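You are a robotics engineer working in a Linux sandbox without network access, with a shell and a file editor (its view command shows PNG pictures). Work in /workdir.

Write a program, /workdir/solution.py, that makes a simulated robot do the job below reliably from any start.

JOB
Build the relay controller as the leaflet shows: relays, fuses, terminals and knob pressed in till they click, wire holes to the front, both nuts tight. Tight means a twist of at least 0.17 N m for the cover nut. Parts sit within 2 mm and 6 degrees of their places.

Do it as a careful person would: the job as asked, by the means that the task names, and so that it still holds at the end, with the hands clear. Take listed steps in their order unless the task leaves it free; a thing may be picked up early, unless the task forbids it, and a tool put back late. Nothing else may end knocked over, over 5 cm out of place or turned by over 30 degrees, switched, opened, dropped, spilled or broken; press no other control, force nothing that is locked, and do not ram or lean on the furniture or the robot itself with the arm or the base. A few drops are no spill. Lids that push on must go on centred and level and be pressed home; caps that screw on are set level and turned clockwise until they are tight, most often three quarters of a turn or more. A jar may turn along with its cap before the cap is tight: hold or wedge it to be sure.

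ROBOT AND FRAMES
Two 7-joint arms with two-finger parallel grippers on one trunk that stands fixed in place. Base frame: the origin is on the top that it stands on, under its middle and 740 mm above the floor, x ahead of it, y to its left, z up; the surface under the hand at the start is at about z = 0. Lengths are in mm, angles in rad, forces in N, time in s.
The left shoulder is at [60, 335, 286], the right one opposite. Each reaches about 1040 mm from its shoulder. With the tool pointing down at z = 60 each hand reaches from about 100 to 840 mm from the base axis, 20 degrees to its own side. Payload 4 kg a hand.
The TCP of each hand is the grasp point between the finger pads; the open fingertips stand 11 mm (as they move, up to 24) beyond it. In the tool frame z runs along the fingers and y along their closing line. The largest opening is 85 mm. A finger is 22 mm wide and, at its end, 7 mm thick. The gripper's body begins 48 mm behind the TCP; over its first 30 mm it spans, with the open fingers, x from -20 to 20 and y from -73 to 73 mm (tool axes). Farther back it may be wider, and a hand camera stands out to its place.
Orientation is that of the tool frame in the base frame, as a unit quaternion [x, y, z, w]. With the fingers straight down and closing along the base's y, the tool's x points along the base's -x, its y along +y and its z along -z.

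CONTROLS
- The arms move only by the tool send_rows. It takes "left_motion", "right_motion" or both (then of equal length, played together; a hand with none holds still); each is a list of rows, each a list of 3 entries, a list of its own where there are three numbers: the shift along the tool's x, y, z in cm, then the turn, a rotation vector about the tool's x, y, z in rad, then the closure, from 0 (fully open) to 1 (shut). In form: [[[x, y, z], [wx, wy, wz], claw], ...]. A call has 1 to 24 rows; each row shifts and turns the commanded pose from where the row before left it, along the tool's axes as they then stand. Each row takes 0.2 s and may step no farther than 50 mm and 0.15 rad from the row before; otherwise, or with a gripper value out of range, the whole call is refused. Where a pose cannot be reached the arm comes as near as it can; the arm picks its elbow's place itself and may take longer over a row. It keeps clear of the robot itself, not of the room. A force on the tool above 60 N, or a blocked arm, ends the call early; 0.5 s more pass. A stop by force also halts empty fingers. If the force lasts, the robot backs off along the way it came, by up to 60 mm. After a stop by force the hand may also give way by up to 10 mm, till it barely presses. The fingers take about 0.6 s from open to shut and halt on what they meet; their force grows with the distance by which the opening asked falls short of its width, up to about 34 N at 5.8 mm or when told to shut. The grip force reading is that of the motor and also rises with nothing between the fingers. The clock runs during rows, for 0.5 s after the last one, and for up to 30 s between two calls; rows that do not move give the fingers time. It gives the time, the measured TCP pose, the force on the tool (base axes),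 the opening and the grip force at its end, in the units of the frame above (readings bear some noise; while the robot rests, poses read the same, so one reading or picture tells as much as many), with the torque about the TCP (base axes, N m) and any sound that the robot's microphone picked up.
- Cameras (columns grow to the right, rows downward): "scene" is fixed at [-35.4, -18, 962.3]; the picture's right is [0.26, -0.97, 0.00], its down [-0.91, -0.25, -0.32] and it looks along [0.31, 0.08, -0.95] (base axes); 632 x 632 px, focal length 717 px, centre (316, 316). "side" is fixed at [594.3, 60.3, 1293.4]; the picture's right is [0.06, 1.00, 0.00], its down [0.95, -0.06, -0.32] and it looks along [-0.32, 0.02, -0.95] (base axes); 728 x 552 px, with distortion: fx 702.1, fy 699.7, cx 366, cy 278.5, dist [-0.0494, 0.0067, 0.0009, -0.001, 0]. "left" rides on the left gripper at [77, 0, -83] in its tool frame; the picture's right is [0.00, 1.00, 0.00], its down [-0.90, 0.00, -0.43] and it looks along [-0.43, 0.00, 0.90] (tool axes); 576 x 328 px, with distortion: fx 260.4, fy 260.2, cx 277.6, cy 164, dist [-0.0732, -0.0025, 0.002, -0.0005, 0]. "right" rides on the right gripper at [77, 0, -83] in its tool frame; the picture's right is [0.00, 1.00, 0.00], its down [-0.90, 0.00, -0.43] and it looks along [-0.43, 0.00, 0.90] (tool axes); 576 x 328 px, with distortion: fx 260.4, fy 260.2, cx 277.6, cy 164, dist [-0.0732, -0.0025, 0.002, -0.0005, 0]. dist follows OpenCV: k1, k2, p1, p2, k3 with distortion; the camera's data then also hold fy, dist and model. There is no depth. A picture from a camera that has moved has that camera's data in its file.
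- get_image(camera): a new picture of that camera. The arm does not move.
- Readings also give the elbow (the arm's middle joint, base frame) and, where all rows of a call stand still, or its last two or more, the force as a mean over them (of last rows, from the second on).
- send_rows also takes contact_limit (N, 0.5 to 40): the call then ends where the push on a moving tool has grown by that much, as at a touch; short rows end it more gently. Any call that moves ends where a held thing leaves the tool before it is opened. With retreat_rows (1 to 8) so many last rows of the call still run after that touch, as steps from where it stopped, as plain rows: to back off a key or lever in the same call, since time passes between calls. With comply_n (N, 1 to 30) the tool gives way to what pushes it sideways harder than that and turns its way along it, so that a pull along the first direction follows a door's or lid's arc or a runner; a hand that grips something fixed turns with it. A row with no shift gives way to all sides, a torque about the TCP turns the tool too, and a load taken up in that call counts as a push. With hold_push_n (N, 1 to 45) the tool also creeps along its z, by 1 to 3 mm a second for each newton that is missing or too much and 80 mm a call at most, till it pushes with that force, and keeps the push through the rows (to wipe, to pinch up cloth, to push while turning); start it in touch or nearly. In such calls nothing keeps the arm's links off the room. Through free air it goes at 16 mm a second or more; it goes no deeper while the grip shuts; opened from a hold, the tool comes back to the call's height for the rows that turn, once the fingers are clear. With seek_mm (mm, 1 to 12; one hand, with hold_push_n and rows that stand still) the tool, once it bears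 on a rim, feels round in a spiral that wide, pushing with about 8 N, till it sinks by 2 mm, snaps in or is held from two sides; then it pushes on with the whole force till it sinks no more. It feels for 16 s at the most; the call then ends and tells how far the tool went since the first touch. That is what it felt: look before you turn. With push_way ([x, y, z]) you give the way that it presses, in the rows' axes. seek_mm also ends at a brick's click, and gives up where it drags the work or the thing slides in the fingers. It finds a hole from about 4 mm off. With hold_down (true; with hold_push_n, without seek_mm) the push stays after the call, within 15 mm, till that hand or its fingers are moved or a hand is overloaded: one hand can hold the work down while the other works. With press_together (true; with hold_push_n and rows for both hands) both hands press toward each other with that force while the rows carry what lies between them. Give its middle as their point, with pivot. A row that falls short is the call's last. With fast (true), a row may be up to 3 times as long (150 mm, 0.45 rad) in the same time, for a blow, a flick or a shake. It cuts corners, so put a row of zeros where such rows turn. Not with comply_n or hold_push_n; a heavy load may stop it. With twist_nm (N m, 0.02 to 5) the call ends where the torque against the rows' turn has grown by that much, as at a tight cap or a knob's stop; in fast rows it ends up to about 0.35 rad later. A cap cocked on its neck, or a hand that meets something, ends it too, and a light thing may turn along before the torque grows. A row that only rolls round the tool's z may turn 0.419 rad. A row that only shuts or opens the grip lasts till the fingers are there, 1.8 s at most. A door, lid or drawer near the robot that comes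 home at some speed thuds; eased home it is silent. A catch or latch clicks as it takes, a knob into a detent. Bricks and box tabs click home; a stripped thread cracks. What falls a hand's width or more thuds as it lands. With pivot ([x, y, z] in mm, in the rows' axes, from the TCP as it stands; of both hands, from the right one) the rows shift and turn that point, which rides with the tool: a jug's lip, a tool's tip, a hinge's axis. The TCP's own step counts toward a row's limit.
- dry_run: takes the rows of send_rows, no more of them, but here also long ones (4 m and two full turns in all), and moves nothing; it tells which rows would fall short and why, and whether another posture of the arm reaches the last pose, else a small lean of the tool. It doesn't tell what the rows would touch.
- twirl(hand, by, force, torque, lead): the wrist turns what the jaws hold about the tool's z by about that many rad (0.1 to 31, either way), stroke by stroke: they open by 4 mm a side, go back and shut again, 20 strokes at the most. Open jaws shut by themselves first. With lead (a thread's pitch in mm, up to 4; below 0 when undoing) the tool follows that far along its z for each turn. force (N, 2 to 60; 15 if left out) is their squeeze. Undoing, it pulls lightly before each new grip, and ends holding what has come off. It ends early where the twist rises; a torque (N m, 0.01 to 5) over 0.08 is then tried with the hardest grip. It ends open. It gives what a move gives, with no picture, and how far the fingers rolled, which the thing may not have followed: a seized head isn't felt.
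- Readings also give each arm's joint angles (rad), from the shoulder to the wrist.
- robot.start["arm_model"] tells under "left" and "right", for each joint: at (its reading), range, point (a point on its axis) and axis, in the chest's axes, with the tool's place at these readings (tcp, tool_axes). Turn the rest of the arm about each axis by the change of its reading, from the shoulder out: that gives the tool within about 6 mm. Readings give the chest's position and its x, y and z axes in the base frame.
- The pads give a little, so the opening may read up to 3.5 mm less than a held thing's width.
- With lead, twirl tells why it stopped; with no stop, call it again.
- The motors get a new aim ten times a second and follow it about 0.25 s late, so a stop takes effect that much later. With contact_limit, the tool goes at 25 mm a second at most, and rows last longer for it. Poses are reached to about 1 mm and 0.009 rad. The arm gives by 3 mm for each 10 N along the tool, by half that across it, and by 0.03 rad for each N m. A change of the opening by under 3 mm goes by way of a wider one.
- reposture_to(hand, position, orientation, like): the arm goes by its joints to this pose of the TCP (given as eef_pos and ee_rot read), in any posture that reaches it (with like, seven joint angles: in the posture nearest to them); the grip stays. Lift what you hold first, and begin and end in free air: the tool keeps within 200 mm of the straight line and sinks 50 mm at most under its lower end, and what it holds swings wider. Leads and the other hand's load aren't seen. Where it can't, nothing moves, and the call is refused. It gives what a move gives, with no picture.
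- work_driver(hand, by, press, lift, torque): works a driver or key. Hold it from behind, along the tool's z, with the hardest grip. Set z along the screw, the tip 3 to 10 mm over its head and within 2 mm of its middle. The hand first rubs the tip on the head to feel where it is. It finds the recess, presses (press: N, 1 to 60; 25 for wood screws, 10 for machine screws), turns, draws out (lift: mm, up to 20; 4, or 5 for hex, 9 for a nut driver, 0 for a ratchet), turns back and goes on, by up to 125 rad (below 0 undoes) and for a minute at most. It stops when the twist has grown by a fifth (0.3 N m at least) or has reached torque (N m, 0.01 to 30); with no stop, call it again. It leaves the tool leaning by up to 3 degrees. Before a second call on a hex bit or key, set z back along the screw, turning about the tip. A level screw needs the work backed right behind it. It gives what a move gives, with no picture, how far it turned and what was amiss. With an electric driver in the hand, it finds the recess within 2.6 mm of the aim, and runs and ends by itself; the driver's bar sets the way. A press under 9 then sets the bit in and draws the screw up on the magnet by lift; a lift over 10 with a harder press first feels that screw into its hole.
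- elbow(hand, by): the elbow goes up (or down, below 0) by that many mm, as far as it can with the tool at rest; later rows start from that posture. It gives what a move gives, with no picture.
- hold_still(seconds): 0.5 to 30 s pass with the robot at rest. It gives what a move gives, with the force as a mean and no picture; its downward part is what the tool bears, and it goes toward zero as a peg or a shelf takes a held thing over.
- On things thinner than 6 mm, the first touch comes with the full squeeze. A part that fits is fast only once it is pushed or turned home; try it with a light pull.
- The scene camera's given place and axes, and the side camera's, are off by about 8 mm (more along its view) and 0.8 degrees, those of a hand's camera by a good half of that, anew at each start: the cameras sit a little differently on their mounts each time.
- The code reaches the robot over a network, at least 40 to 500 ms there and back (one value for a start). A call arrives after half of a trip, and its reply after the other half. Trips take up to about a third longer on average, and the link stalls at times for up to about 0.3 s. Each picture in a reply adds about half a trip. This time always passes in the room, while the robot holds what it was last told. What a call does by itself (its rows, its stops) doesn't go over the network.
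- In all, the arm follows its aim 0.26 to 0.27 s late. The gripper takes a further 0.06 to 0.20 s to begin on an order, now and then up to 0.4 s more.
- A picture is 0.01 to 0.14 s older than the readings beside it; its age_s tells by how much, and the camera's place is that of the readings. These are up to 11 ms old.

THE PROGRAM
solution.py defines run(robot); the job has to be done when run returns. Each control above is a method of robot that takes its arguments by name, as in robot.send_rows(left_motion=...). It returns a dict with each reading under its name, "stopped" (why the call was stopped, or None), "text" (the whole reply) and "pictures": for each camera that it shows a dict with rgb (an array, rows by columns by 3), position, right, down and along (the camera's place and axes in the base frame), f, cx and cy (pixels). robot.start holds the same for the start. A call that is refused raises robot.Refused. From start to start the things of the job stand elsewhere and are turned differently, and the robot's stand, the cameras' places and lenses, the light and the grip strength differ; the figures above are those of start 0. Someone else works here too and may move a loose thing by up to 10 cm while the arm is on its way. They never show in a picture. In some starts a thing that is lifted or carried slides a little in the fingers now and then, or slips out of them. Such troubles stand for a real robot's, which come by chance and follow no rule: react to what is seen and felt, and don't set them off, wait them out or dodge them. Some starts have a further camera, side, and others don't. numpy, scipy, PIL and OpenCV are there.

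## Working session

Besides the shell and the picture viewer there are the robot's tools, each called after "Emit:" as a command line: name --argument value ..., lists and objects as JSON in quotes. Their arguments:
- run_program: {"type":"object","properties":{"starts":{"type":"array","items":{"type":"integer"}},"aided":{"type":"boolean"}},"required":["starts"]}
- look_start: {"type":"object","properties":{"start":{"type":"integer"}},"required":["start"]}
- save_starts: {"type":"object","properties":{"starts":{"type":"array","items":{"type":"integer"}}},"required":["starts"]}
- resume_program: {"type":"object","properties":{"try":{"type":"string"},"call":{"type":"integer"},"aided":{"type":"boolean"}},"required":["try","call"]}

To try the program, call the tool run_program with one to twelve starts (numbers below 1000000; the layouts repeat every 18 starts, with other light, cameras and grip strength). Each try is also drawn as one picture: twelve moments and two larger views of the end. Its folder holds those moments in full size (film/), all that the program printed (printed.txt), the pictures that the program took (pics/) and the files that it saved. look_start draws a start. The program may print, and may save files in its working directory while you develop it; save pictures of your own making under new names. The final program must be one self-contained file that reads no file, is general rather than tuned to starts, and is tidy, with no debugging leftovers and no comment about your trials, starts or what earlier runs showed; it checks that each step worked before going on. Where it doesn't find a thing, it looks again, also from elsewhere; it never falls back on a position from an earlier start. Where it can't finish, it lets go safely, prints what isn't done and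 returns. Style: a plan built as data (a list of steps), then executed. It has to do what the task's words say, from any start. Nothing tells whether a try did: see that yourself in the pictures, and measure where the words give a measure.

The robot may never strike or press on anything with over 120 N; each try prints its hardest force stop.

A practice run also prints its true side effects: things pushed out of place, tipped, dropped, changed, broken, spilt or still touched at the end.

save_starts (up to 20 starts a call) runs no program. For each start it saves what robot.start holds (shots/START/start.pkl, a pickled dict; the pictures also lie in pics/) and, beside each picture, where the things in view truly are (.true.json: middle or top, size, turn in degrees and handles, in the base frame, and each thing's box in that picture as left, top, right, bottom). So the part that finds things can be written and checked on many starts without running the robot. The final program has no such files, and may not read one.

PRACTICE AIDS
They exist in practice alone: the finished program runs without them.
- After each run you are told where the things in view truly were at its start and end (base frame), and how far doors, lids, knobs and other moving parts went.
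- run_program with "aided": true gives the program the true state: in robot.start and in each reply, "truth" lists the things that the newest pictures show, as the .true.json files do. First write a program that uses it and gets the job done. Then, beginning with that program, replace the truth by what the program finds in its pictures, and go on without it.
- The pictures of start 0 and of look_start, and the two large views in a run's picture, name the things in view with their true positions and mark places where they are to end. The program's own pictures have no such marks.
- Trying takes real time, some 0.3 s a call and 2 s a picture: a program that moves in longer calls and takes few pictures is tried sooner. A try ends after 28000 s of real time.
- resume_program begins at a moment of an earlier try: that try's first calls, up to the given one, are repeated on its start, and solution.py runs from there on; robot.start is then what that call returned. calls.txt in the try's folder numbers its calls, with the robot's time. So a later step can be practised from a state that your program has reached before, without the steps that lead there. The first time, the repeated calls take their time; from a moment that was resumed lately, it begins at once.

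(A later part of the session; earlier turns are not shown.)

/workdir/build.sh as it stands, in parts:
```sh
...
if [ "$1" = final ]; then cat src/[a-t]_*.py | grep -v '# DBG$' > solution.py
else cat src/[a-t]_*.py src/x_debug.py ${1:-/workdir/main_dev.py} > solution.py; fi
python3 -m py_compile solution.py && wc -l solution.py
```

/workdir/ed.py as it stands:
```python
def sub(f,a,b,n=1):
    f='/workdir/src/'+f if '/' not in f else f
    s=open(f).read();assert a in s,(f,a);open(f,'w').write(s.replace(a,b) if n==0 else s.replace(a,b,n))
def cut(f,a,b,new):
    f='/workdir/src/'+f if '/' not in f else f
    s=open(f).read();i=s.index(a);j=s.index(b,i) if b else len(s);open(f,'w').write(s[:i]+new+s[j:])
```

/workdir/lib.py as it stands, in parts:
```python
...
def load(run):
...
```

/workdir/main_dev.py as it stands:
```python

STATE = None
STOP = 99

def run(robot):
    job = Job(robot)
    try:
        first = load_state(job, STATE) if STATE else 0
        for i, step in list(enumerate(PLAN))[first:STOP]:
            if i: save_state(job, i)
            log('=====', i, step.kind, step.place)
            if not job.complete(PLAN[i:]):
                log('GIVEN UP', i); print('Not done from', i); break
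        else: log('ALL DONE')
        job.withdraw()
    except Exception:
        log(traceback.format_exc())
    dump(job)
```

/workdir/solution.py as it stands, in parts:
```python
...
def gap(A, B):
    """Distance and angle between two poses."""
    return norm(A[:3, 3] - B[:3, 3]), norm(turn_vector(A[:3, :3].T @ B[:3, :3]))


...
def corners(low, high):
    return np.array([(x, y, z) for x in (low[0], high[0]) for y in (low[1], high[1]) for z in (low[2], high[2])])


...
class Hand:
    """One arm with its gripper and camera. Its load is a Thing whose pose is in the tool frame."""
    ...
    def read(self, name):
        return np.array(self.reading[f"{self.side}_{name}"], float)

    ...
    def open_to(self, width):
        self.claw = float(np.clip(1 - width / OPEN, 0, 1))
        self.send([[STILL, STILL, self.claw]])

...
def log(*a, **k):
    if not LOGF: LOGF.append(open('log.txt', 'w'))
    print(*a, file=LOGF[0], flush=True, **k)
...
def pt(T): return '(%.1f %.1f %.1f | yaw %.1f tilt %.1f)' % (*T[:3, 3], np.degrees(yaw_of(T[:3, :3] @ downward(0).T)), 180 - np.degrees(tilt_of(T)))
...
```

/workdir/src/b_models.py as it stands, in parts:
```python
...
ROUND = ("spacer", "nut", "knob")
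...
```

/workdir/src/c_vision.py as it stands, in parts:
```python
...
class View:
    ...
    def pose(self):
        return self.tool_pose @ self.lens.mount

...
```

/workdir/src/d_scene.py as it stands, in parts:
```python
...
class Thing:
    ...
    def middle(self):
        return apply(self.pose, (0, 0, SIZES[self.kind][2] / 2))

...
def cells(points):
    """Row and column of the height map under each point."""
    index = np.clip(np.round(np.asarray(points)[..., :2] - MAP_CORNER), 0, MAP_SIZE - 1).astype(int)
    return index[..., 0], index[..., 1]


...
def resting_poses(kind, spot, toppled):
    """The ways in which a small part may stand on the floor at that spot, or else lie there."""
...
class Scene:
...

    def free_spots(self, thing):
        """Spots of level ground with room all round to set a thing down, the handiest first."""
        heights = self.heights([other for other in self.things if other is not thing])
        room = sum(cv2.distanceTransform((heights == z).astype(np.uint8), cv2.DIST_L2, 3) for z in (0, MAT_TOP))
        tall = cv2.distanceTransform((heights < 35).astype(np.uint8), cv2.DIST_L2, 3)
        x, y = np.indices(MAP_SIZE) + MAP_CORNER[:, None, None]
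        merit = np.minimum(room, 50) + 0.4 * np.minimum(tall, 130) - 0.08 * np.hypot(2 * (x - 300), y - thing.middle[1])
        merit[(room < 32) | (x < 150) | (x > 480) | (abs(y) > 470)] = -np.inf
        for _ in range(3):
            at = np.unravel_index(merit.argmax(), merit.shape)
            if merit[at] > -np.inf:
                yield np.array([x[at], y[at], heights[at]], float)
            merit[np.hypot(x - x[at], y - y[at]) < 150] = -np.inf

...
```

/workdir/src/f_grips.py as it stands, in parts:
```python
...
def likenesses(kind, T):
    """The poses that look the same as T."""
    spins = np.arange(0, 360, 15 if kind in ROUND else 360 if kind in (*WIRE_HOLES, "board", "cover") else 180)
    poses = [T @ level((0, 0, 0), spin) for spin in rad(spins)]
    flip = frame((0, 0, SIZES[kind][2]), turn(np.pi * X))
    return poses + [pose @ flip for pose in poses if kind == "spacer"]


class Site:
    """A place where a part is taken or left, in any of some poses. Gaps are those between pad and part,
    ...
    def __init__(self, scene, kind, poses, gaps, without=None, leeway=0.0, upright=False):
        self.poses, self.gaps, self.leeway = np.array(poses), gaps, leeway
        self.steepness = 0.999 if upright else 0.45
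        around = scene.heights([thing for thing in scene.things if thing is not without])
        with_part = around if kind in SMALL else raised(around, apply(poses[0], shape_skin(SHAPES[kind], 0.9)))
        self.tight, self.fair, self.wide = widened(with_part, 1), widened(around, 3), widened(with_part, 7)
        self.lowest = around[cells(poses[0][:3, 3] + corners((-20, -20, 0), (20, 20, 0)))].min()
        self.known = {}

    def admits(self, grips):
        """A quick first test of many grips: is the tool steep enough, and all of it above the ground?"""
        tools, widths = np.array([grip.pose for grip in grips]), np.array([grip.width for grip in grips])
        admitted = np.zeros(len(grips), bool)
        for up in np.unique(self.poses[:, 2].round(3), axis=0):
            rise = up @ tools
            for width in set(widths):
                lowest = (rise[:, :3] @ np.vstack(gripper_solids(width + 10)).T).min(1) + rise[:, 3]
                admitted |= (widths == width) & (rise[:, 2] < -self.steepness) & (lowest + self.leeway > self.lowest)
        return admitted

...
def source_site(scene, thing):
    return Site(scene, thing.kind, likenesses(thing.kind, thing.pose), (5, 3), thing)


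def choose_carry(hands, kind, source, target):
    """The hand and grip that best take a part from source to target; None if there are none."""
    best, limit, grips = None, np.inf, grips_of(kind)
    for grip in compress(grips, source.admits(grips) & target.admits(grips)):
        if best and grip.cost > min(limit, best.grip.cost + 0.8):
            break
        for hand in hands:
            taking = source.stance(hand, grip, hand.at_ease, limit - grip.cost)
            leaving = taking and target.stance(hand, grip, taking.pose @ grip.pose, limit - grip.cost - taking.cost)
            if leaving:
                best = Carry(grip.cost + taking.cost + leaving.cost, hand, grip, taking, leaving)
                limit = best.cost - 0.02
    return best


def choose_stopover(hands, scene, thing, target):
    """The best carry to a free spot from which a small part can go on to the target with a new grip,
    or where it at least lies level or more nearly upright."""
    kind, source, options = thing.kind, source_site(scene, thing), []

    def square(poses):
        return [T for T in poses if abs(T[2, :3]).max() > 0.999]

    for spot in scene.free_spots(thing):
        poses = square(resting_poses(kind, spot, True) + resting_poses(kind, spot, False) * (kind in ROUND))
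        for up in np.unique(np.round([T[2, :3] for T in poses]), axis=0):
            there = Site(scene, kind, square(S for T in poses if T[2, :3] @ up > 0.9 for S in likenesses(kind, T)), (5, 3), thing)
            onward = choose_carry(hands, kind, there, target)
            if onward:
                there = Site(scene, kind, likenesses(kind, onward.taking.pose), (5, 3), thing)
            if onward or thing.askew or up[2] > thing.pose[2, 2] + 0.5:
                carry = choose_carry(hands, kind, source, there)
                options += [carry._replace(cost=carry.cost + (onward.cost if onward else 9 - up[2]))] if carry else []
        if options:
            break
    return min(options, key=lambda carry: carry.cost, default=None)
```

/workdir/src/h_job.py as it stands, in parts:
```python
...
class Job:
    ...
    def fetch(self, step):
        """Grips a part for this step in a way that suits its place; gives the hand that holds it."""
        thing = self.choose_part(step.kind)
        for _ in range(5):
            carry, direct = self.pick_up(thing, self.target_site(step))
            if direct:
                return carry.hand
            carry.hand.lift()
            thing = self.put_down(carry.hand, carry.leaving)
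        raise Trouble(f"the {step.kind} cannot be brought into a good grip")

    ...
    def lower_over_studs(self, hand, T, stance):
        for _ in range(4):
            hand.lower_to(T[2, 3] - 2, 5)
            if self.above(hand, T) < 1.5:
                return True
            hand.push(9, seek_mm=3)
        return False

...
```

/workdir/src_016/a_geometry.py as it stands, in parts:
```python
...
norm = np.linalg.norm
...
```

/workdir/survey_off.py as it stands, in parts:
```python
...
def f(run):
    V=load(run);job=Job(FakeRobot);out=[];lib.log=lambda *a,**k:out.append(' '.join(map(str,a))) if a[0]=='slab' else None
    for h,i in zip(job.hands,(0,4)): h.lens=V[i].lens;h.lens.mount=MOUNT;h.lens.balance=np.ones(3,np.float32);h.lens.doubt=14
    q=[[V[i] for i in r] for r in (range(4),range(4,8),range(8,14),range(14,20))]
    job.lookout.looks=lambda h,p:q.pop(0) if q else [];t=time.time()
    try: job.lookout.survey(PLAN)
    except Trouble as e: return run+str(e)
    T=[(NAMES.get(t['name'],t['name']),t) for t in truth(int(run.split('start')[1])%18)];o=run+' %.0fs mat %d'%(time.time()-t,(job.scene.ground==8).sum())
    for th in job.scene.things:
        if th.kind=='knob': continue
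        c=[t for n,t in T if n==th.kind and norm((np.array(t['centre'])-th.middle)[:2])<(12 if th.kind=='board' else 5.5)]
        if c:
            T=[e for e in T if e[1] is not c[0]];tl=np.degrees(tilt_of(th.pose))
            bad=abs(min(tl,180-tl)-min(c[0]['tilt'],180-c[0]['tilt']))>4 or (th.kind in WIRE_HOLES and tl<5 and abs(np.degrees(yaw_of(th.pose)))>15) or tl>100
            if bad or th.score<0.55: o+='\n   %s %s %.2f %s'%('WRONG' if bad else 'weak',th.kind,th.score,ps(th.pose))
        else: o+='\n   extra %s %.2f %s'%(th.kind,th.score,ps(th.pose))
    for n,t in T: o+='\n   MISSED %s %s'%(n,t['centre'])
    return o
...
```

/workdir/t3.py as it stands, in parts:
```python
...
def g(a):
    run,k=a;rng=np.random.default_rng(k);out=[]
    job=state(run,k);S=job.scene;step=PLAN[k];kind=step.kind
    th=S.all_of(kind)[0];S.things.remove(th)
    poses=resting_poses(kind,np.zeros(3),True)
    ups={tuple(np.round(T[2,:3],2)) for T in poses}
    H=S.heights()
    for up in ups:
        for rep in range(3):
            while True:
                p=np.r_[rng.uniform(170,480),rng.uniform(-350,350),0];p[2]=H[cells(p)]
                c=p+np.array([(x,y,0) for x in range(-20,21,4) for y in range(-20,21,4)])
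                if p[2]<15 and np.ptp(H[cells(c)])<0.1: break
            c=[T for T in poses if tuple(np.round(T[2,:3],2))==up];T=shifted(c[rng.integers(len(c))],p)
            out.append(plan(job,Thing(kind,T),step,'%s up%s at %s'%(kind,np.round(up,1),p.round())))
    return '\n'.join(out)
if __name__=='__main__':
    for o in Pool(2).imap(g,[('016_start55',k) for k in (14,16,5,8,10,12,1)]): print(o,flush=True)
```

```bash
cd /workdir; python3 - <<'EOF'
from ed import *
cut('f_grips.py','def choose_stopover',None,'''def choose_stopover(hands, scene, thing, target):
    """The best carry to a free spot from which a small part can go on to the target with a new grip,
    or else the one that leaves it most nearly upright."""
    kind, source, options = thing.kind, source_site(scene, thing), []

    def square(poses):
        return [T for T in poses if abs(T[2, :3]).max() > 0.999]

    for spot in scene.free_spots(thing):
        poses = square(resting_poses(kind, spot, True) + resting_poses(kind, spot, False) * (kind in ROUND))
        for up in np.unique(np.round([T[2, :3] for T in poses]), axis=0):
            rests = square(S for T in poses if T[2, :3] @ up > 0.9 for S in likenesses(kind, T))
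            onward = choose_carry(hands, kind, Site(scene, kind, rests, (5, 3), thing), target)
            rests = likenesses(kind, onward.taking.pose) if onward else rests
            carry = choose_carry(hands, kind, source, Site(scene, kind, rests, (5, 3), thing, leeway=4))
            options += [(carry.cost + (onward.cost if onward else 20 - 10 * up[2]), carry)] if carry else []
        if any(cost < 20 for cost, _ in options):
            break
    return min(options, key=lambda option: option[0], default=(0, None))[1]
''')
EOF
sed -i 's/for rep in range(3)/for rep in range(3 if k>12 else 2)/; s/(14,16,5,8,10,12,1)/(14,16,5,8,1,10,12)/' t3.py; time timeout 570 python3 t3.py
```

```text
nut up[-0.  0. -1.] at [388. 252.   8.] | l c5.7 w24 tilt 45>45 up[-1  0  0] | l c1.8 w14 tilt 30>0 up[1 0 0] | l c4.6 w24 tilt 51>39 up[0 0 1] | l c1.1 w24 tilt 0>0 15s
nut up[-0.  0. -1.] at [ 401. -306.    0.] | r c5.7 w24 tilt 45>45 up[-1  0  0] | r c4.0 w24 tilt 58>32 up[0 0 1] | r c1.8 w24 tilt 10>10 up[0 0 1] | r c1.8 w24 tilt 10>10 up[0 0 1] | r c1.8 w24 tilt 10>10 up[0 0 1] LOOP 21s
nut up[-0.  0. -1.] at [241. 105.   8.] | l c5.9 w24 tilt 45>45 up[1 0 0] | l c5.3 w24 tilt 32>58 up[0 0 1] | l c1.1 w24 tilt 0>0 9s
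nut up[-1.  0.  0.] at [313. 274.   8.] | l c4.7 w24 tilt 32>58 up[0 0 1] | l c1.1 w24 tilt 0>0 2s
nut up[-1.  0.  0.] at [ 180. -242.    0.] | r c1.6 w14 tilt 45>0 up[1 0 0] | r c7.3 w24 tilt 47>45 up[0 0 1] | r c1.8 w24 tilt 10>10 up[0 0 1] | r c1.8 w24 tilt 10>10 up[0 0 1] | r c1.8 w24 tilt 10>10 up[0 0 1] LOOP 14s
nut up[-1.  0.  0.] at [179. 298.   0.] | l c4.9 w24 tilt 45>45 up[0 0 1] | l c1.1 w24 tilt 0>0 3s
nut up[-0.7  0.   0.7] at [425. 163.   8.] | l c2.0 w24 tilt 25>20 up[0 0 1] | l c1.1 w24 tilt 0>0 2s
nut up[-0.7  0.   0.7] at [ 376. -153.   14.] | l c2.5 w24 tilt 45>0 0s
nut up[-0.7  0.   0.7] at [ 303. -317.    0.] | r c3.4 w24 tilt 11>45 up[0 0 1] | r c1.9 w24 tilt 20>20 up[0 0 1] | r c1.9 w24 tilt 20>20 up[0 0 1] | r c1.9 w24 tilt 20>20 up[0 0 1] | r c1.9 w24 tilt 20>20 up[0 0 1] LOOP 13s
knob up[-0.  0. -1.] at [ 363. -335.    0.] | r c7.3 w21 tilt 45>47 up[-1  0  0] | r c4.6 w21 tilt 51>39 10s
knob up[-0.  0. -1.] at [441. 248.   8.] | l c6.9 w21 tilt 45>47 up[1 0 0] | l c4.0 w21 tilt 32>58 5s
knob up[-0.  0. -1.] at [184. 212.   0.] | l c6.9 w21 tilt 45>47 up[1 0 0] | l c4.0 w21 tilt 32>58 4s
knob up[-1.  0.  0.] at [ 292. -155.   14.] | l c4.9 w21 tilt 32>58 1s
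knob up[-1.  0.  0.] at [289. 189.   8.] | l c1.2 w16 tilt 45>15 up[1 0 0] | l c4.0 w21 tilt 32>58 4s
knob up[-1.  0.  0.] at [ 350. -296.    0.] | l c7.0 w21 tilt 51>39 1s
relay up[-0.  0. -1.] at [187. -82.   0.] | r c2.0 w20 tilt 20>20 up[ 0  0 -1] | r c2.0 w20 tilt 20>20 up[ 0  0 -1] | r c2.0 w20 tilt 20>20 up[ 0  0 -1] | r c2.0 w20 tilt 20>20 up[ 0  0 -1] | r c2.0 w20 tilt 20>20 up[ 0  0 -1] LOOP 94s
relay up[-0.  0. -1.] at [ 184. -316.    0.] | r c3.7 w16 tilt 45>45 up[ 0 -1  0] | r c3.3 w16 tilt 58>32 12s
relay up[-1.  0.  0.] at [189.  39.   0.] | l c5.2 w20 tilt 45>45 1s
relay up[-1.  0.  0.] at [ 443. -305.    0.] | l c6.1 w20 tilt 51>39 0s
relay up[ 0. -1.  0.] at [240. 277.   8.] | l c3.1 w16 tilt 51>39 1s
relay up[ 0. -1.  0.] at [176. 145.   0.] | l c3.4 w16 tilt 51>39 1s
blue fuse up[-0.  0. -1.] at [269. 202.   8.] | l c2.4 w9 tilt 20>20 up[ 0  0 -1] | l c5.7 w20 tilt 45>45 up[-1  0  0] | l c5.3 w20 tilt 51>39 40s
blue fuse up[-0.  0. -1.] at [ 258. -338.    0.] | r c5.8 w20 tilt 45>45 up[-1  0  0] | r c4.8 w20 tilt 58>32 14s
blue fuse up[-1.  0.  0.] at [186. 319.   0.] | l c5.4 w20 tilt 58>32 0s
blue fuse up[-1.  0.  0.] at [ 402. -132.   14.] | r c5.1 w20 tilt 58>32 0s
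blue fuse up[ 0. -1.  0.] at [ 250. -305.    0.] | l c7.7 w9 tilt 45>45 1s
blue fuse up[ 0. -1.  0.] at [192. 151.   0.] | r c3.7 w9 tilt 0>0 up[ 0 -1  0] | l c3.8 w9 tilt 45>45 7s
spacer up[-1.  0.  0.] at [ 340. -331.    0.] | r c7.1 w12 tilt 58>32 2s
spacer up[-1.  0.  0.] at [251. 175.   8.] | r c2.3 w12 tilt 0>0 up[1 0 0] | r c7.1 w12 tilt 51>39 5s
real	9m30.014s
user	0m1.115s
sys	0m0.145s
```

```bash
cd /workdir; python3 - <<'EOF'
from ed import *
sub('f_grips.py','''    for grip in compress(grips, source.admits(grips) & target.admits(grips)):
''','''    grips = list(compress(grips, source.admits(grips) & target.admits(grips)))
    for grip in grips[:150] + grips[150::len(grips) // 150 + 1]:
''')
sub('f_grips.py','''    for spot in scene.free_spots(thing):
''','''    for spot in scene.free_spots(thing, (thing.middle[1] + target.poses[0, 1, 3]) / 2):
''')
sub('f_grips.py','''            carry = choose_carry(hands, kind, source, Site(scene, kind, rests, (5, 3), thing, leeway=4))
            options += [(carry.cost + (onward.cost if onward else 20 - 10 * up[2]), carry)] if carry else []
        if any(cost < 20 for cost, _ in options):
''','''            futile = not onward and up[2] < thing.pose[2, 2] + 0.5 and norm(spot - thing.middle) < 100 and not thing.askew
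            carry = not futile and choose_carry(hands, kind, source, Site(scene, kind, rests, (5, 3), thing, leeway=4))
            options += [(carry.cost + (onward.cost if onward else 40 - 10 * up[2]), carry)] if carry else []
        if any(cost < 30 for cost, _ in options):
''')
sub('d_scene.py','''    def free_spots(self, thing):
        """Spots of level ground with room all round to set a thing down, the handiest first."""''','''    def free_spots(self, thing, about_y):
        """Spots of level ground with room all round to set a thing down, the handiest first."""''')
sub('d_scene.py','y - thing.middle[1])','y - about_y)')
sub('d_scene.py','''        for _ in range(3):
            at = np.unravel''','''        for _ in range(4):
            at = np.unravel''')
EOF
sed -i 's/    return .\\n..join(out)/    return ""/; s/out.append(plan(job,Thing(kind,T),step,\(.*\)))$/print(plan(job,Thing(kind,T),step,\1),flush=True)/; s/(14,16,5,8,1,10,12)/(14,10,12,5,15)/' t3.py; time timeout 570 python3 t3.py
```

```text
nut up[-0.  0. -1.] at [388. 252.   8.] | l c5.5 w24 tilt 45>45 up[1 0 0] | l c4.5 w24 tilt 39>51 up[0 0 1] | l c1.1 w24 tilt 0>0 6s
green terminal up[0. 1. 0.] at [348. 177.   8.] | r c3.4 w14 tilt 0>0 up[0 1 0] | r c4.1 w14 tilt 51>39 10s
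nut up[-0.  0. -1.] at [ 401. -306.    0.] | r c5.7 w24 tilt 45>45 up[-1  0  0] | r c1.1 w14 tilt 30>0 up[1 0 0] | l c4.4 w24 tilt 45>45 up[0 0 1] | l c1.1 w24 tilt 0>0 7s
nut up[-0.  0. -1.] at [241. 105.   8.] | l c5.9 w24 tilt 45>45 up[1 0 0] | l c5.3 w24 tilt 32>58 up[0 0 1] | l c1.1 w24 tilt 0>0 5s
nut up[-1.  0.  0.] at [313. 274.   8.] | l c4.7 w24 tilt 32>58 up[0 0 1] | l c1.1 w24 tilt 0>0 1s
green terminal up[0. 1. 0.] at [ 358. -116.   14.] | r c3.6 w14 tilt 15>15 up[0 1 0] | r c3.2 w14 tilt 58>32 8s
nut up[-1.  0.  0.] at [ 180. -242.    0.] | r c1.7 w14 tilt 45>0 up[1 0 0] | l c0.9 w14 tilt 30>0 up[1 0 0] | r c1.1 w14 tilt 15>0 up[1 0 0] | l c0.9 w14 tilt 30>0 up[1 0 0] | r c1.1 w14 tilt 15>0 up[1 0 0] LOOP 9s
nut up[-1.  0.  0.] at [179. 298.   0.] | l c4.9 w24 tilt 45>45 up[0 0 1] | l c1.1 w24 tilt 0>0 1s
nut up[-0.7  0.   0.7] at [425. 163.   8.] | l c2.0 w24 tilt 25>20 up[0 0 1] | l c1.1 w24 tilt 0>0 1s
nut up[-0.7  0.   0.7] at [ 376. -153.   14.] | l c2.5 w24 tilt 45>0 0s
nut up[-0.7  0.   0.7] at [ 303. -317.    0.] | r c3.4 w24 tilt 11>45 up[0 0 1] | l c0.7 w24 tilt 0>0 2s

green terminal up[ 0. -1.  0.] at [247. 259.   8.] | l c3.1 w14 tilt 20>20 up[ 0 -1  0] | r c2.5 w14 tilt 20>20 up[ 0 -1  0] | r c3.3 w14 tilt 45>45 up[ 0 -1  0] | l c6.4 w14 tilt 58>32 68s
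green terminal up[ 0. -1.  0.] at [430. 193.   8.] | l c3.2 w14 tilt 32>32 up[ 0 -1  0] | l c5.0 w14 tilt 58>32 13s
supply terminal up[0. 1. 0.] at [248. 313.   8.] | l c2.7 w14 tilt 45>45 up[0 1 0] | l c2.8 w14 tilt 32>32 up[0 1 0] | l c2.8 w14 tilt 32>32 up[0 1 0] | l c2.7 w14 tilt 32>32 up[0 1 0] | l c2.8 w14 tilt 32>32 up[0 1 0] LOOP 132s
green terminal up[1. 0. 0.] at [348. -89.  14.] | r c2.1 w28 tilt 15>15 up[1 0 0] | r c2.1 w28 tilt 15>15 up[1 0 0] | r c2.2 w28 tilt 15>15 up[1 0 0] | r c2.2 w28 tilt 15>15 up[1 0 0] | r c2.2 w28 tilt 15>15 up[1 0 0] LOOP 99s
supply terminal up[0. 1. 0.] at [ 436. -348.    0.] | r c2.3 w14 tilt 15>15 up[0 1 0] | r c2.3 w14 tilt 15>15 up[0 1 0] | r c2.1 w14 tilt 15>15 up[0 1 0] | r c2.3 w14 tilt 15>15 up[0 1 0] | r c2.3 w14 tilt 15>15 up[0 1 0] LOOP 151s
green terminal up[1. 0. 0.] at [417. -30.   8.] | r c2.5 w28 tilt 15>15 up[1 0 0] | r c2.1 w28 tilt 15>15 up[1 0 0] | r c2.2 w28 tilt 15>15 up[1 0 0] | r c2.2 w28 tilt 15>15 up[1 0 0] | r c2.2 w28 tilt 15>15 up[1 0 0] LOOP 121s
supply terminal up[ 0. -1.  0.] at [ 443. -305.    0.] | r c2.3 w14 tilt 15>15 up[ 0 -1  0] | l c4.7 w14 tilt 51>39 13s
supply terminal up[ 0. -1.  0.] at [ 297. -196.   14.] | l c3.8 w14 tilt 58>32 0s
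green terminal up[-1.  0.  0.] at [ 438. -302.    0.] | r c3.3 w28 tilt 15>15 up[-1  0  0] | r c4.2 w28 tilt 58>32 9s
green terminal up[-1.  0.  0.] at [ 328. -123.   14.] | r c4.0 w28 tilt 45>45 up[-1  0  0] | r c4.2 w28 tilt 58>32 10s
supply terminal up[1. 0. 0.] at [416. 113.   8.] | l c2.9 w16 tilt 0>0 up[1 0 0] | l c6.2 w16 tilt 51>39 23s
green terminal up[-0.  0. -1.] at [ 371. -305.    0.] | r c4.0 w14 tilt 45>45 up[0 1 0] | r c3.2 w14 tilt 58>32 13s
supply terminal up[1. 0. 0.] at [ 407. -336.    0.] | r c3.2 w16 tilt 15>15 up[1 0 0] | r c6.9 w16 tilt 58>32 13s
green terminal up[-0.  0. -1.] at [ 322. -102.   14.] | r c4.0 w14 tilt 45>45 up[0 1 0] | r c3.2 w14 tilt 58>32 19s

relay up[-0.  0. -1.] at [187. -82.   0.] | r c4.3 w20 tilt 45>45 up[1 0 0] | r c5.0 w20 tilt 58>32 15s
relay up[-0.  0. -1.] at [ 184. -316.    0.] | r c4.0 w16 tilt 45>45 up[0 1 0] | r c3.7 w16 tilt 58>32 4s
relay up[-1.  0.  0.] at [189.  39.   0.] | l c5.4 w20 tilt 51>39 0s
relay up[-1.  0.  0.] at [ 443. -305.    0.] | l c6.1 w20 tilt 51>39 0s
relay up[ 0. -1.  0.] at [240. 277.   8.] | l c3.1 w16 tilt 51>39 0s
relay up[ 0. -1.  0.] at [176. 145.   0.] | l c3.5 w16 tilt 51>39 0s
nut up[-0.  0. -1.] at [385. 221.   8.] | l c5.7 w24 tilt 45>45 up[-1  0  0] | l c1.5 w14 tilt 30>0 up[1 0 0] | r c4.6 w24 tilt 45>45 up[0 0 1] | l c0.6 w24 tilt 0>0 8s
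nut up[-0.  0. -1.] at [ 277. -319.    0.] | r c5.7 w24 tilt 45>45 up[1 0 0] | r c4.8 w24 tilt 39>51 up[0 0 1] | l c1.2 w24 tilt 0>0 5s
nut up[-0.  0. -1.] at [ 393. -108.   14.] | r c5.6 w24 tilt 45>45 up[-1  0  0] | r c1.1 w14 tilt 30>0 up[1 0 0] | l c4.4 w24 tilt 45>45 up[0 0 1] | l c1.0 w24 tilt 0>0 7s
nut up[-1.  0.  0.] at [412. 241.   8.] | l c4.3 w24 tilt 45>45 up[0 0 1] | l c1.0 w24 tilt 0>0 1s
nut up[-1.  0.  0.] at [ 462. -337.    0.] | l c8.5 w24 tilt 41>51 up[0 0 1] | l c1.2 w24 tilt 0>0 2s
nut up[-1.  0.  0.] at [242.  24.   8.] | l c4.8 w24 tilt 32>58 up[0 0 1] | l c1.0 w24 tilt 0>0 1s
nut up[-0.7  0.   0.7] at [273. 286.   8.] | l c1.9 w24 tilt 45>0 0s
nut up[-0.7  0.   0.7] at [407. 198.   8.] | l c2.0 w24 tilt 25>20 up[0 0 1] | l c1.0 w24 tilt 0>0 2s
nut up[-0.7  0.   0.7] at [ 352. -176.   14.] | r c1.8 w24 tilt 45>0 0s
real	9m30.014s
user	0m0.426s
sys	0m0.115s
```

```bash
cd /workdir; python3 - <<'EOF'
from ed import *
cut('f_grips.py','def choose_stopover',None,'''def choose_stopover(hands, scene, thing, target):
    """The first of the fewest carries that bring a small part to the target by way of free spots,
    at each of which it is gripped anew; None if there is no such way."""
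    kind, source, stops = thing.kind, source_site(scene, thing), []

    def square(poses):
        return [T for T in poses if abs(T[2, :3]).max() > 0.999]

    def best_from(site, goals):
        carries = [(rest, choose_carry(hands, kind, site, goal)) for rest, goal in goals]
        return min((carry._replace(cost=carry.cost + rest) for rest, carry in carries if carry), key=lambda carry: carry.cost, default=None)

    for spot in scene.free_spots(thing, (thing.middle[1] + target.poses[0, 1, 3]) / 2):
        poses = square(resting_poses(kind, spot, True) + resting_poses(kind, spot, False) * (kind in ROUND))
        stops += [source.with_poses(square(S for T in poses if T[2, :3] @ up > 0.9 for S in likenesses(kind, T)))
                  for up in np.unique(np.round([T[2, :3] for T in poses]), axis=0)]
    goals = [(0.0, target)]
    for _ in range(3):
        onward = sorted(filter(None, (best_from(stop, goals[:3]) for stop in stops)), key=lambda carry: carry.cost)
        goals = [(carry.cost, source.with_poses(likenesses(kind, carry.taking.pose), leeway=4)) for carry in onward]
        carry = best_from(source, goals)
        if carry:
            return carry
    return None
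''')
sub('f_grips.py','''        self.lowest = around[cells(poses[0][:3, 3] + corners((-20, -20, 0), (20, 20, 0)))].min()
        self.known = {}

''','''        self.known = {}

    def with_poses(self, poses, leeway=0.0):
        """Another site for the same small part."""
        site = copy.copy(self)
        site.poses, site.leeway = np.array(poses), leeway
        return site

''')
sub('f_grips.py','''        admitted = np.zeros(len(grips), bool)
''','''        ground = self.fair[cells(self.poses[0, :3, 3] + corners((-20, -20, 0), (20, 20, 0)))].min()
        admitted = np.zeros(len(grips), bool)
''')
sub('f_grips.py','lowest + self.leeway > self.lowest','lowest + self.leeway > ground')
sub('f_grips.py','''        ground = self.fair[cells(self.poses[0, :3, 3] + corners((-20, -20, 0), (20, 20, 0)))].min()
''','''        ground = min(self.fair[cells(self.poses[0, :3, 3] + corners((-20, -20, 0), (20, 20, 0)))].min(), self.poses[0, 2, 3])
''')
sub('d_scene.py','''        for _ in range(4):
            at = np.unravel''','''        for _ in range(3):
            at = np.unravel''')
EOF
sed -i 's/(14,10,12,5,15)/(14,10,12,5,8,1,16)/; s/for rep in range(3 if k>12 else 2)/for rep in range(2 if k in (14,1) else 1)/' t3.py; (time timeout 1200 python3 t3.py) > tmp/plan.txt 2>&1 &
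cat src/x_debug.py | head -5; cat runs/017_start0/solution.py | tail -40
```

```text
import pickle, time
np.set_printoptions(precision=2, suppress=True, linewidth=200)
LOGF, PICS, NCALL, T0 = [], [], [0], time.time()
import zlib, base64, traceback
def save_state(job, i):
    S = job.scene
    d = dict(i=i, ground=S.ground.astype(np.float16), things=[(t.kind, t.pose, t.score) for t in S.things], plate=S.plate, fitted=S.fitted,
             hands=[dict(lens=vars(h.lens), offsets=h.offsets, claw=h.claw, parked=h.parked, aim=h.aim) for h in job.hands])
    open('state_%02d.b64' % i, 'wb').write(base64.b64encode(zlib.compress(pickle.dumps(d))))
    log('STATE', i, 'call', NCALL[0], 'real %.0f' % (time.time() - T0))
def load_state(job, text):
    d = pickle.loads(zlib.decompress(base64.b64decode(text))); S = job.scene
    S.ground, S.things, S.plate = d['ground'].astype(np.float32), [Thing(*t) for t in d['things']], d['plate']
    S.mapped = True; S.fitted = tuple((s.kind, s.place) for s in PLAN[:d['i']])
    for h, e in zip(job.hands, d['hands']):
        vars(h.lens).update(e.pop('lens')); vars(h).update(e)
    return d['i']

def run(robot):
    job = Job(robot)
    for h in job.hands: h.park()
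    rng = np.random.default_rng(int(abs(robot.start['left_eef_pos'][0]) * 10))
    out = []
    for i in range(500):
        h = job.hands[i % 2]
        while True:
            tilt = rad(rng.choice([0, 0, 15, 30, 45, 58])); a = rng.uniform(0, 2 * np.pi)
            T = frame((rng.uniform(110, 480), h.outward * rng.uniform(-420, 480), rng.uniform(20, 170)), turn(tilt * np.array([np.cos(a), np.sin(a), 0])) @ downward(rng.uniform(-np.pi, np.pi)))
            q = posture(h.side, T)
            if q is not None and joint_room(q) > -0.3: break
        h.aim = h.pose
        route = h.route(T)
        line = route or between(h.aim, T, 40)
        k = int(np.ceil(len(line) / 22)); line = line[::-1][::k][::-1]
        rows, A = [], h.aim
        for P in line:
            s = inv(A) @ P; A = P
            rows.append([(s[:3, 3] / 10).tolist(), turn_vector(s).tolist(), 0.0])
        try: r = robot.dry_run(**{h.side + '_motion': rows}); text = r['text']
        except robot.Refused as e: text = 'REFUSED ' + str(e)
        if i < 3: print(r.keys(), text)
        out.append((h.side, T, h.strain(T), route is not None, len(rows), text))
    pickle.dump(out, open('reach.pkl', 'wb'))
```

Emit:
save_starts --starts '[72,73,74,76,77,78,79,83,85,88]'

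```text
shots/72: start.pkl, pics/000_scene.true.json, pics/000_right.true.json, pics/000_left.true.json, pics/000_side.true.json
shots/73: start.pkl, pics/000_scene.true.json, pics/000_right.true.json, pics/000_left.true.json, pics/000_side.true.json
shots/74: start.pkl, pics/000_scene.true.json, pics/000_right.true.json, pics/000_left.true.json, pics/000_side.true.json
shots/76: start.pkl, pics/000_scene.true.json, pics/000_right.true.json, pics/000_left.true.json, pics/000_side.true.json
shots/77: start.pkl, pics/000_scene.true.json, pics/000_right.true.json, pics/000_left.true.json, pics/000_side.true.json
shots/78: start.pkl, pics/000_scene.true.json, pics/000_right.true.json, pics/000_left.true.json, pics/000_side.true.json
shots/79: start.pkl, pics/000_scene.true.json, pics/000_right.true.json, pics/000_left.true.json, pics/000_side.true.json
shots/83: start.pkl, pics/000_scene.true.json, pics/000_right.true.json, pics/000_left.true.json, pics/000_side.true.json
shots/85: start.pkl, pics/000_scene.true.json, pics/000_right.true.json, pics/000_left.true.json, pics/000_side.true.json
shots/88: start.pkl, pics/000_scene.true.json, pics/000_right.true.json, pics/000_left.true.json, pics/000_side.true.json
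```

```bash
cd /workdir; sleep 240; cat tmp/plan.txt
```

```text
nut up[-0.  0. -1.] at [388. 252.   8.] | l c12.0 w24 tilt 45>45 up[1 0 0] | l c4.8 w24 tilt 58>32 up[0 0 1] | l c0.5 w24 tilt 0>0 20s
green terminal up[0. 1. 0.] at [348. 177.   8.] | l c6.9 w14 tilt 0>0 up[0 1 0] | r c3.7 w14 tilt 58>32 37s
nut up[-0.  0. -1.] at [ 401. -306.    0.] NONE 18s
nut up[-1.  0.  0.] at [241. 105.   8.] | l c6.8 w14 tilt 15>15 up[1 0 0] | l c5.4 w24 tilt 58>32 up[0 0 1] | l c1.1 w24 tilt 0>0 14s
nut up[-1.  0.  0.] at [ 180. -242.    0.] | r c5.4 w24 tilt 58>32 up[0 0 1] | l c0.7 w24 tilt 0>0 5s
nut up[-0.7  0.   0.7] at [179. 298.   0.] | l c2.7 w24 tilt 45>0 0s
nut up[-0.7  0.   0.7] at [425. 163.   8.] | l c3.1 w24 tilt 25>20 up[0 0 1] | l c1.1 w24 tilt 0>0 4s

green terminal up[ 0. -1.  0.] at [ 358. -116.   14.] NONE 55s
supply terminal up[0. 1. 0.] at [248. 313.   8.] NONE 50s
supply terminal up[ 0. -1.  0.] at [ 436. -348.    0.] | l c5.3 w14 tilt 51>39 1s
green terminal up[1. 0. 0.] at [247. 259.   8.] NONE 40s
supply terminal up[1. 0. 0.] at [ 443. -305.    0.] | r c9.4 w16 tilt 15>15 up[1 0 0] | l c6.2 w16 tilt 51>39 24s
green terminal up[-1.  0.  0.] at [430. 193.   8.] | l c9.8 w28 tilt 15>15 up[-1  0  0] | l c4.7 w28 tilt 58>32 13s
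green terminal up[-0.  0. -1.] at [348. -89.  14.] | r c8.0 w14 tilt 45>45 up[0 1 0] | r c3.2 w14 tilt 58>32 19s

supply terminal up[-1.  0.  0.] at [ 297. -196.   14.] NONE 32s
relay up[-0.  0. -1.] at [187. -82.   0.] | r c9.3 w20 tilt 45>45 up[1 0 0] | r c5.0 w20 tilt 58>32 15s
relay up[-1.  0.  0.] at [ 184. -316.    0.] | r c9.6 w20 tilt 45>45 up[-1  0  0] | r c4.9 w20 tilt 45>45 12s
supply terminal up[-0.  0. -1.] at [416. 113.   8.] NONE 35s

relay up[ 0. -1.  0.] at [189.  39.   0.] | r c5.8 w16 tilt 15>15 up[0 1 0] | l c3.3 w16 tilt 51>39 22s

spacer up[-1.  0.  0.] at [ 340. -331.    0.] | r c7.1 w12 tilt 58>32 1s
spacer up[-1.  0.  0.] at [251. 175.   8.] | r c9.3 w12 tilt 0>0 up[1 0 0] | r c7.1 w12 tilt 51>39 11s
blue fuse up[-0.  0. -1.] at [269. 202.   8.] NONE 25s
blue fuse up[-1.  0.  0.] at [ 258. -338.    0.] | r c5.3 w20 tilt 58>32 0s
knob up[-0.  0. -1.] at [ 363. -335.    0.] | r c11.8 w21 tilt 45>47 up[-1  0  0] | r c4.6 w21 tilt 51>39 10s
blue fuse up[ 0. -1.  0.] at [186. 319.   0.] | l c8.0 w9 tilt 45>45 up[ 0 -1  0] | l c3.8 w9 tilt 45>45 15s


knob up[-1.  0.  0.] at [441. 248.   8.] | l c4.5 w16 tilt 15>15 up[1 0 0] | l c4.0 w21 tilt 32>58 12s


real	4m11.659s
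user	7m37.779s
sys	0m26.762s
```

```bash
cd /workdir; python3 - <<'EOF'
from ed import *
cut('f_grips.py','    for spot in scene.free_spots(thing,',None,'''    for spot in scene.free_spots(thing, (thing.middle[1] + target.poses[0, 1, 3]) / 2):
        poses = square(resting_poses(kind, spot, True) + resting_poses(kind, spot, False) * (kind in ROUND))
        stops += [source.with_poses(square(S for T in poses if T[2, :3] @ up > 0.9 for S in likenesses(kind, T)))
                  for up in np.unique(np.round([T[2, :3] for T in poses]), axis=0)]
    goals = [(0.0, target)]
    while goals:
        onward = {stop: carry for stop in stops if (carry := best_from(stop, goals))}
        exact = [(carry.cost, stop.with_poses(likenesses(kind, carry.taking.pose), leeway=4)) for stop, carry in onward.items()]
        goals = [(carry.cost + 2, stop.with_poses(stop.poses, leeway=4)) for stop, carry in onward.items()]
        carry = best_from(source, exact) or best_from(source, goals)
        if carry:
            return carry
        stops = [stop for stop in stops if stop not in onward]
        goals = list({tuple(np.round(goal.poses[0, 2, :3])): (cost, goal) for cost, goal in sorted(goals, key=lambda goal: -goal[0])}.values())
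    return None
''')
EOF
sed -i 's/(14,10,12,5,8,1,16)/(14,10,12,8)/' t3.py; time timeout 570 python3 t3.py
```

```text
nut up[-0.  0. -1.] at [388. 252.   8.] | l c14.0 w24 tilt 45>45 up[1 0 0] | l c4.8 w24 tilt 58>32 up[0 0 1] | l c0.5 w24 tilt 0>0 6s
nut up[-0.  0. -1.] at [ 401. -306.    0.] | r c14.9 w24 tilt 45>45 up[-1  0  0] | r c8.1 w14 tilt 45>15 up[1 0 0] | r c4.6 w24 tilt 58>32 up[0 0 1] | l c0.7 w24 tilt 0>0 9s
green terminal up[0. 1. 0.] at [348. 177.   8.] | l c6.9 w14 tilt 0>0 up[0 1 0] | r c3.7 w14 tilt 58>32 17s
nut up[-1.  0.  0.] at [241. 105.   8.] | l c8.8 w14 tilt 15>15 up[1 0 0] | l c5.4 w24 tilt 58>32 up[0 0 1] | l c1.1 w24 tilt 0>0 5s
nut up[-1.  0.  0.] at [ 180. -242.    0.] | r c5.4 w24 tilt 58>32 up[0 0 1] | l c0.7 w24 tilt 0>0 1s
nut up[-0.7  0.   0.7] at [179. 298.   0.] | l c2.7 w24 tilt 45>0 0s
nut up[-0.7  0.   0.7] at [425. 163.   8.] | l c3.1 w24 tilt 25>20 up[0 0 1] | l c1.1 w24 tilt 0>0 1s

green terminal up[ 0. -1.  0.] at [ 358. -116.   14.] | l c15.0 w14 tilt 45>45 up[ 0  0 -1] | l c11.3 w28 tilt 0>0 up[ 0  0 -1] | r c7.1 w14 tilt 45>45 up[0 1 0] | r c3.2 w14 tilt 58>32 54s
supply terminal up[0. 1. 0.] at [248. 313.   8.] | r c21.9 w14 tilt 0>0 up[0 1 0] | l c15.0 w14 tilt 45>45 up[ 0  0 -1] | l c12.6 w16 tilt 0>0 up[ 0  0 -1] | r c9.8 w14 tilt 45>45 up[ 0 -1  0] | l c6.9 w14 tilt 0>0 up[ 0 -1  0] LOOP 119s
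supply terminal up[ 0. -1.  0.] at [ 436. -348.    0.] | l c5.3 w14 tilt 51>39 1s
green terminal up[1. 0. 0.] at [247. 259.   8.] | l c19.4 w28 tilt 15>15 up[1 0 0] | r c13.3 w28 tilt 45>45 up[ 0  0 -1] | r c8.5 w14 tilt 45>45 up[0 1 0] | r c7.6 w14 tilt 20>20 up[0 1 0] | r c7.6 w14 tilt 20>20 up[0 1 0] LOOP 96s
supply terminal up[1. 0. 0.] at [ 443. -305.    0.] | r c9.4 w16 tilt 15>15 up[1 0 0] | l c6.2 w16 tilt 51>39 26s
green terminal up[-1.  0.  0.] at [430. 193.   8.] | l c9.8 w28 tilt 15>15 up[-1  0  0] | l c4.7 w28 tilt 58>32 18s
green terminal up[-0.  0. -1.] at [348. -89.  14.] | r c8.0 w14 tilt 45>45 up[0 1 0] | r c3.2 w14 tilt 58>32 14s

blue fuse up[-0.  0. -1.] at [269. 202.   8.] | l c11.8 w9 tilt 20>20 up[ 0  0 -1] | l c10.9 w20 tilt 45>45 up[-1  0  0] | l c5.3 w20 tilt 51>39 25s
blue fuse up[-1.  0.  0.] at [ 258. -338.    0.] | r c5.3 w20 tilt 58>32 0s
supply terminal up[-1.  0.  0.] at [ 297. -196.   14.] | l c16.3 w16 tilt 45>45 up[ 0  0 -1] | l c9.4 w14 tilt 45>45 up[ 0 -1  0] | l c8.3 w14 tilt 45>45 up[ 0 -1  0] | l c4.0 w14 tilt 51>39 56s
blue fuse up[ 0. -1.  0.] at [186. 319.   0.] | l c8.0 w9 tilt 45>45 up[ 0 -1  0] | l c3.8 w9 tilt 45>45 7s
supply terminal up[-0.  0. -1.] at [416. 113.   8.] | r c9.7 w14 tilt 45>45 up[ 0 -1  0] | l c6.5 w14 tilt 0>0 up[ 0 -1  0] | l c3.8 w14 tilt 51>39 40s


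real	4m26.924s
user	7m35.021s
sys	0m34.803s
```

```bash
cd /workdir; python3 - <<'EOF'
from ed import *
sub('f_grips.py','''        carry = best_from(source, exact) or best_from(source, goals)
''','''        changed = [(cost, goal) for cost, goal in goals
                   if goal.poses[0, 2, :3] @ thing.pose[2, :3] < 0.9 or gap(goal.poses[0], thing.pose)[0] > 120]
        carry = best_from(source, exact) or best_from(source, changed)
''')
sub('h_job.py','''        for _ in range(5):
            carry, direct = self.pick_up''','''        for _ in range(7):
            carry, direct = self.pick_up''')
import pickle
drops={72:(1,8,14),73:(5,10,16),74:(2,9,15),76:(6,12,14),77:(3,11,16),78:(7,8,13),79:(4,10,15),83:(),85:(0,12,13),88:(4,5,16)}
D={round(pickle.load(open(f'shots/{s}/start.pkl','rb'))['left_eef_pos'][0],1):d for s,d in drops.items()}
assert len(D)==10,D
main=open('main_dev.py').read()
main=main.replace('def run(robot):','''DROPS = %r
NAMES = {'controller board': 'board', 'controller cover': 'cover', 'cover nut': 'nut', 'plug-in relay': 'relay'}
ARMED, TRUE = [], {}
plain_follow = Hand.follow
def follow(self, poses, **options):
    if ARMED and self.load and len(poses) > 10 and not options:
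        k = min(ARMED.pop(), len(poses) - 3)
        if not plain_follow(self, poses[:k]): return False
        log('  TEST DROP', self.load.kind, 'at', pt(self.pose))
        self.open_to(self.width + 8); self.open_to(0)
        return plain_follow(self, poses[k:])
    return plain_follow(self, poses, **options)
Hand.follow = follow
class Watch:
    def __init__(s, robot): s.r, s.kind = robot, None
    def __getattr__(s, name): return getattr(s.r, name)
    def get_image(s, **a):
        r = s.r.get_image(**a)
        for t in r.get('truth') or []:
            key = (t['name'], *np.round(np.array(t['centre']) / 3), round(t['tilt'] / 10))
            if NAMES.get(t['name'], t['name']).endswith(s.kind) and key not in TRUE and t['centre'][2] < 100:
                TRUE[key] = 1; log('      truth', t['name'], t['centre'], t['yaw'], t['tilt'])
        return r

def run(robot):
    drops = DROPS.get(round(robot.start['left_eef_pos'][0], 1), ())
    robot = Watch(robot)''' % D).replace("            log('=====', i, step.kind, step.place)\n","            log('=====', i, step.kind, step.place)\n            robot.kind = step.kind; ARMED[:] = [3 + (i + drops[0]) % 6] if i in drops else []\n")
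open('main_drop.py','w').write(main)
EOF
./build.sh /workdir/main_drop.py; python3 -c "
import json;print(json.load(open('/workdir/shots/72/pics/000_scene.true.json'))['things'][:2])"; python3 -m pyflakes solution.py 2>&1 | head; sed -i 's/(range(4),range(4,8),range(8,14),range(14,20))/(range(4),range(4,8),range(8,14),range(14,20))/' survey_off.py; time python3 survey_off.py 016_start70 016_start59
```

```text
2044 solution.py
[{'name': 'spacer', 'centre': [473.0, 72.0, 6.0], 'size': [13.0, 12.0, 12.0], 'yaw': -90.0, 'tilt': 90, 'foot_top_z': [0.0, 12.0], 'box': [481, 357, 492, 368]}, {'name': 'spacer', 'centre': [228.0, -83.0, 14.0], 'size': [13.0, 12.0, 12.0], 'yaw': 159.0, 'tilt': 0, 'foot_top_z': [8.0, 20.0], 'box': [275, 402, 285, 411]}]
python3.13: No module named pyflakes
016_start70 75s mat 135017
016_start59 54s mat 134455
real	1m16.810s
user	2m5.217s
sys	0m5.946s
```

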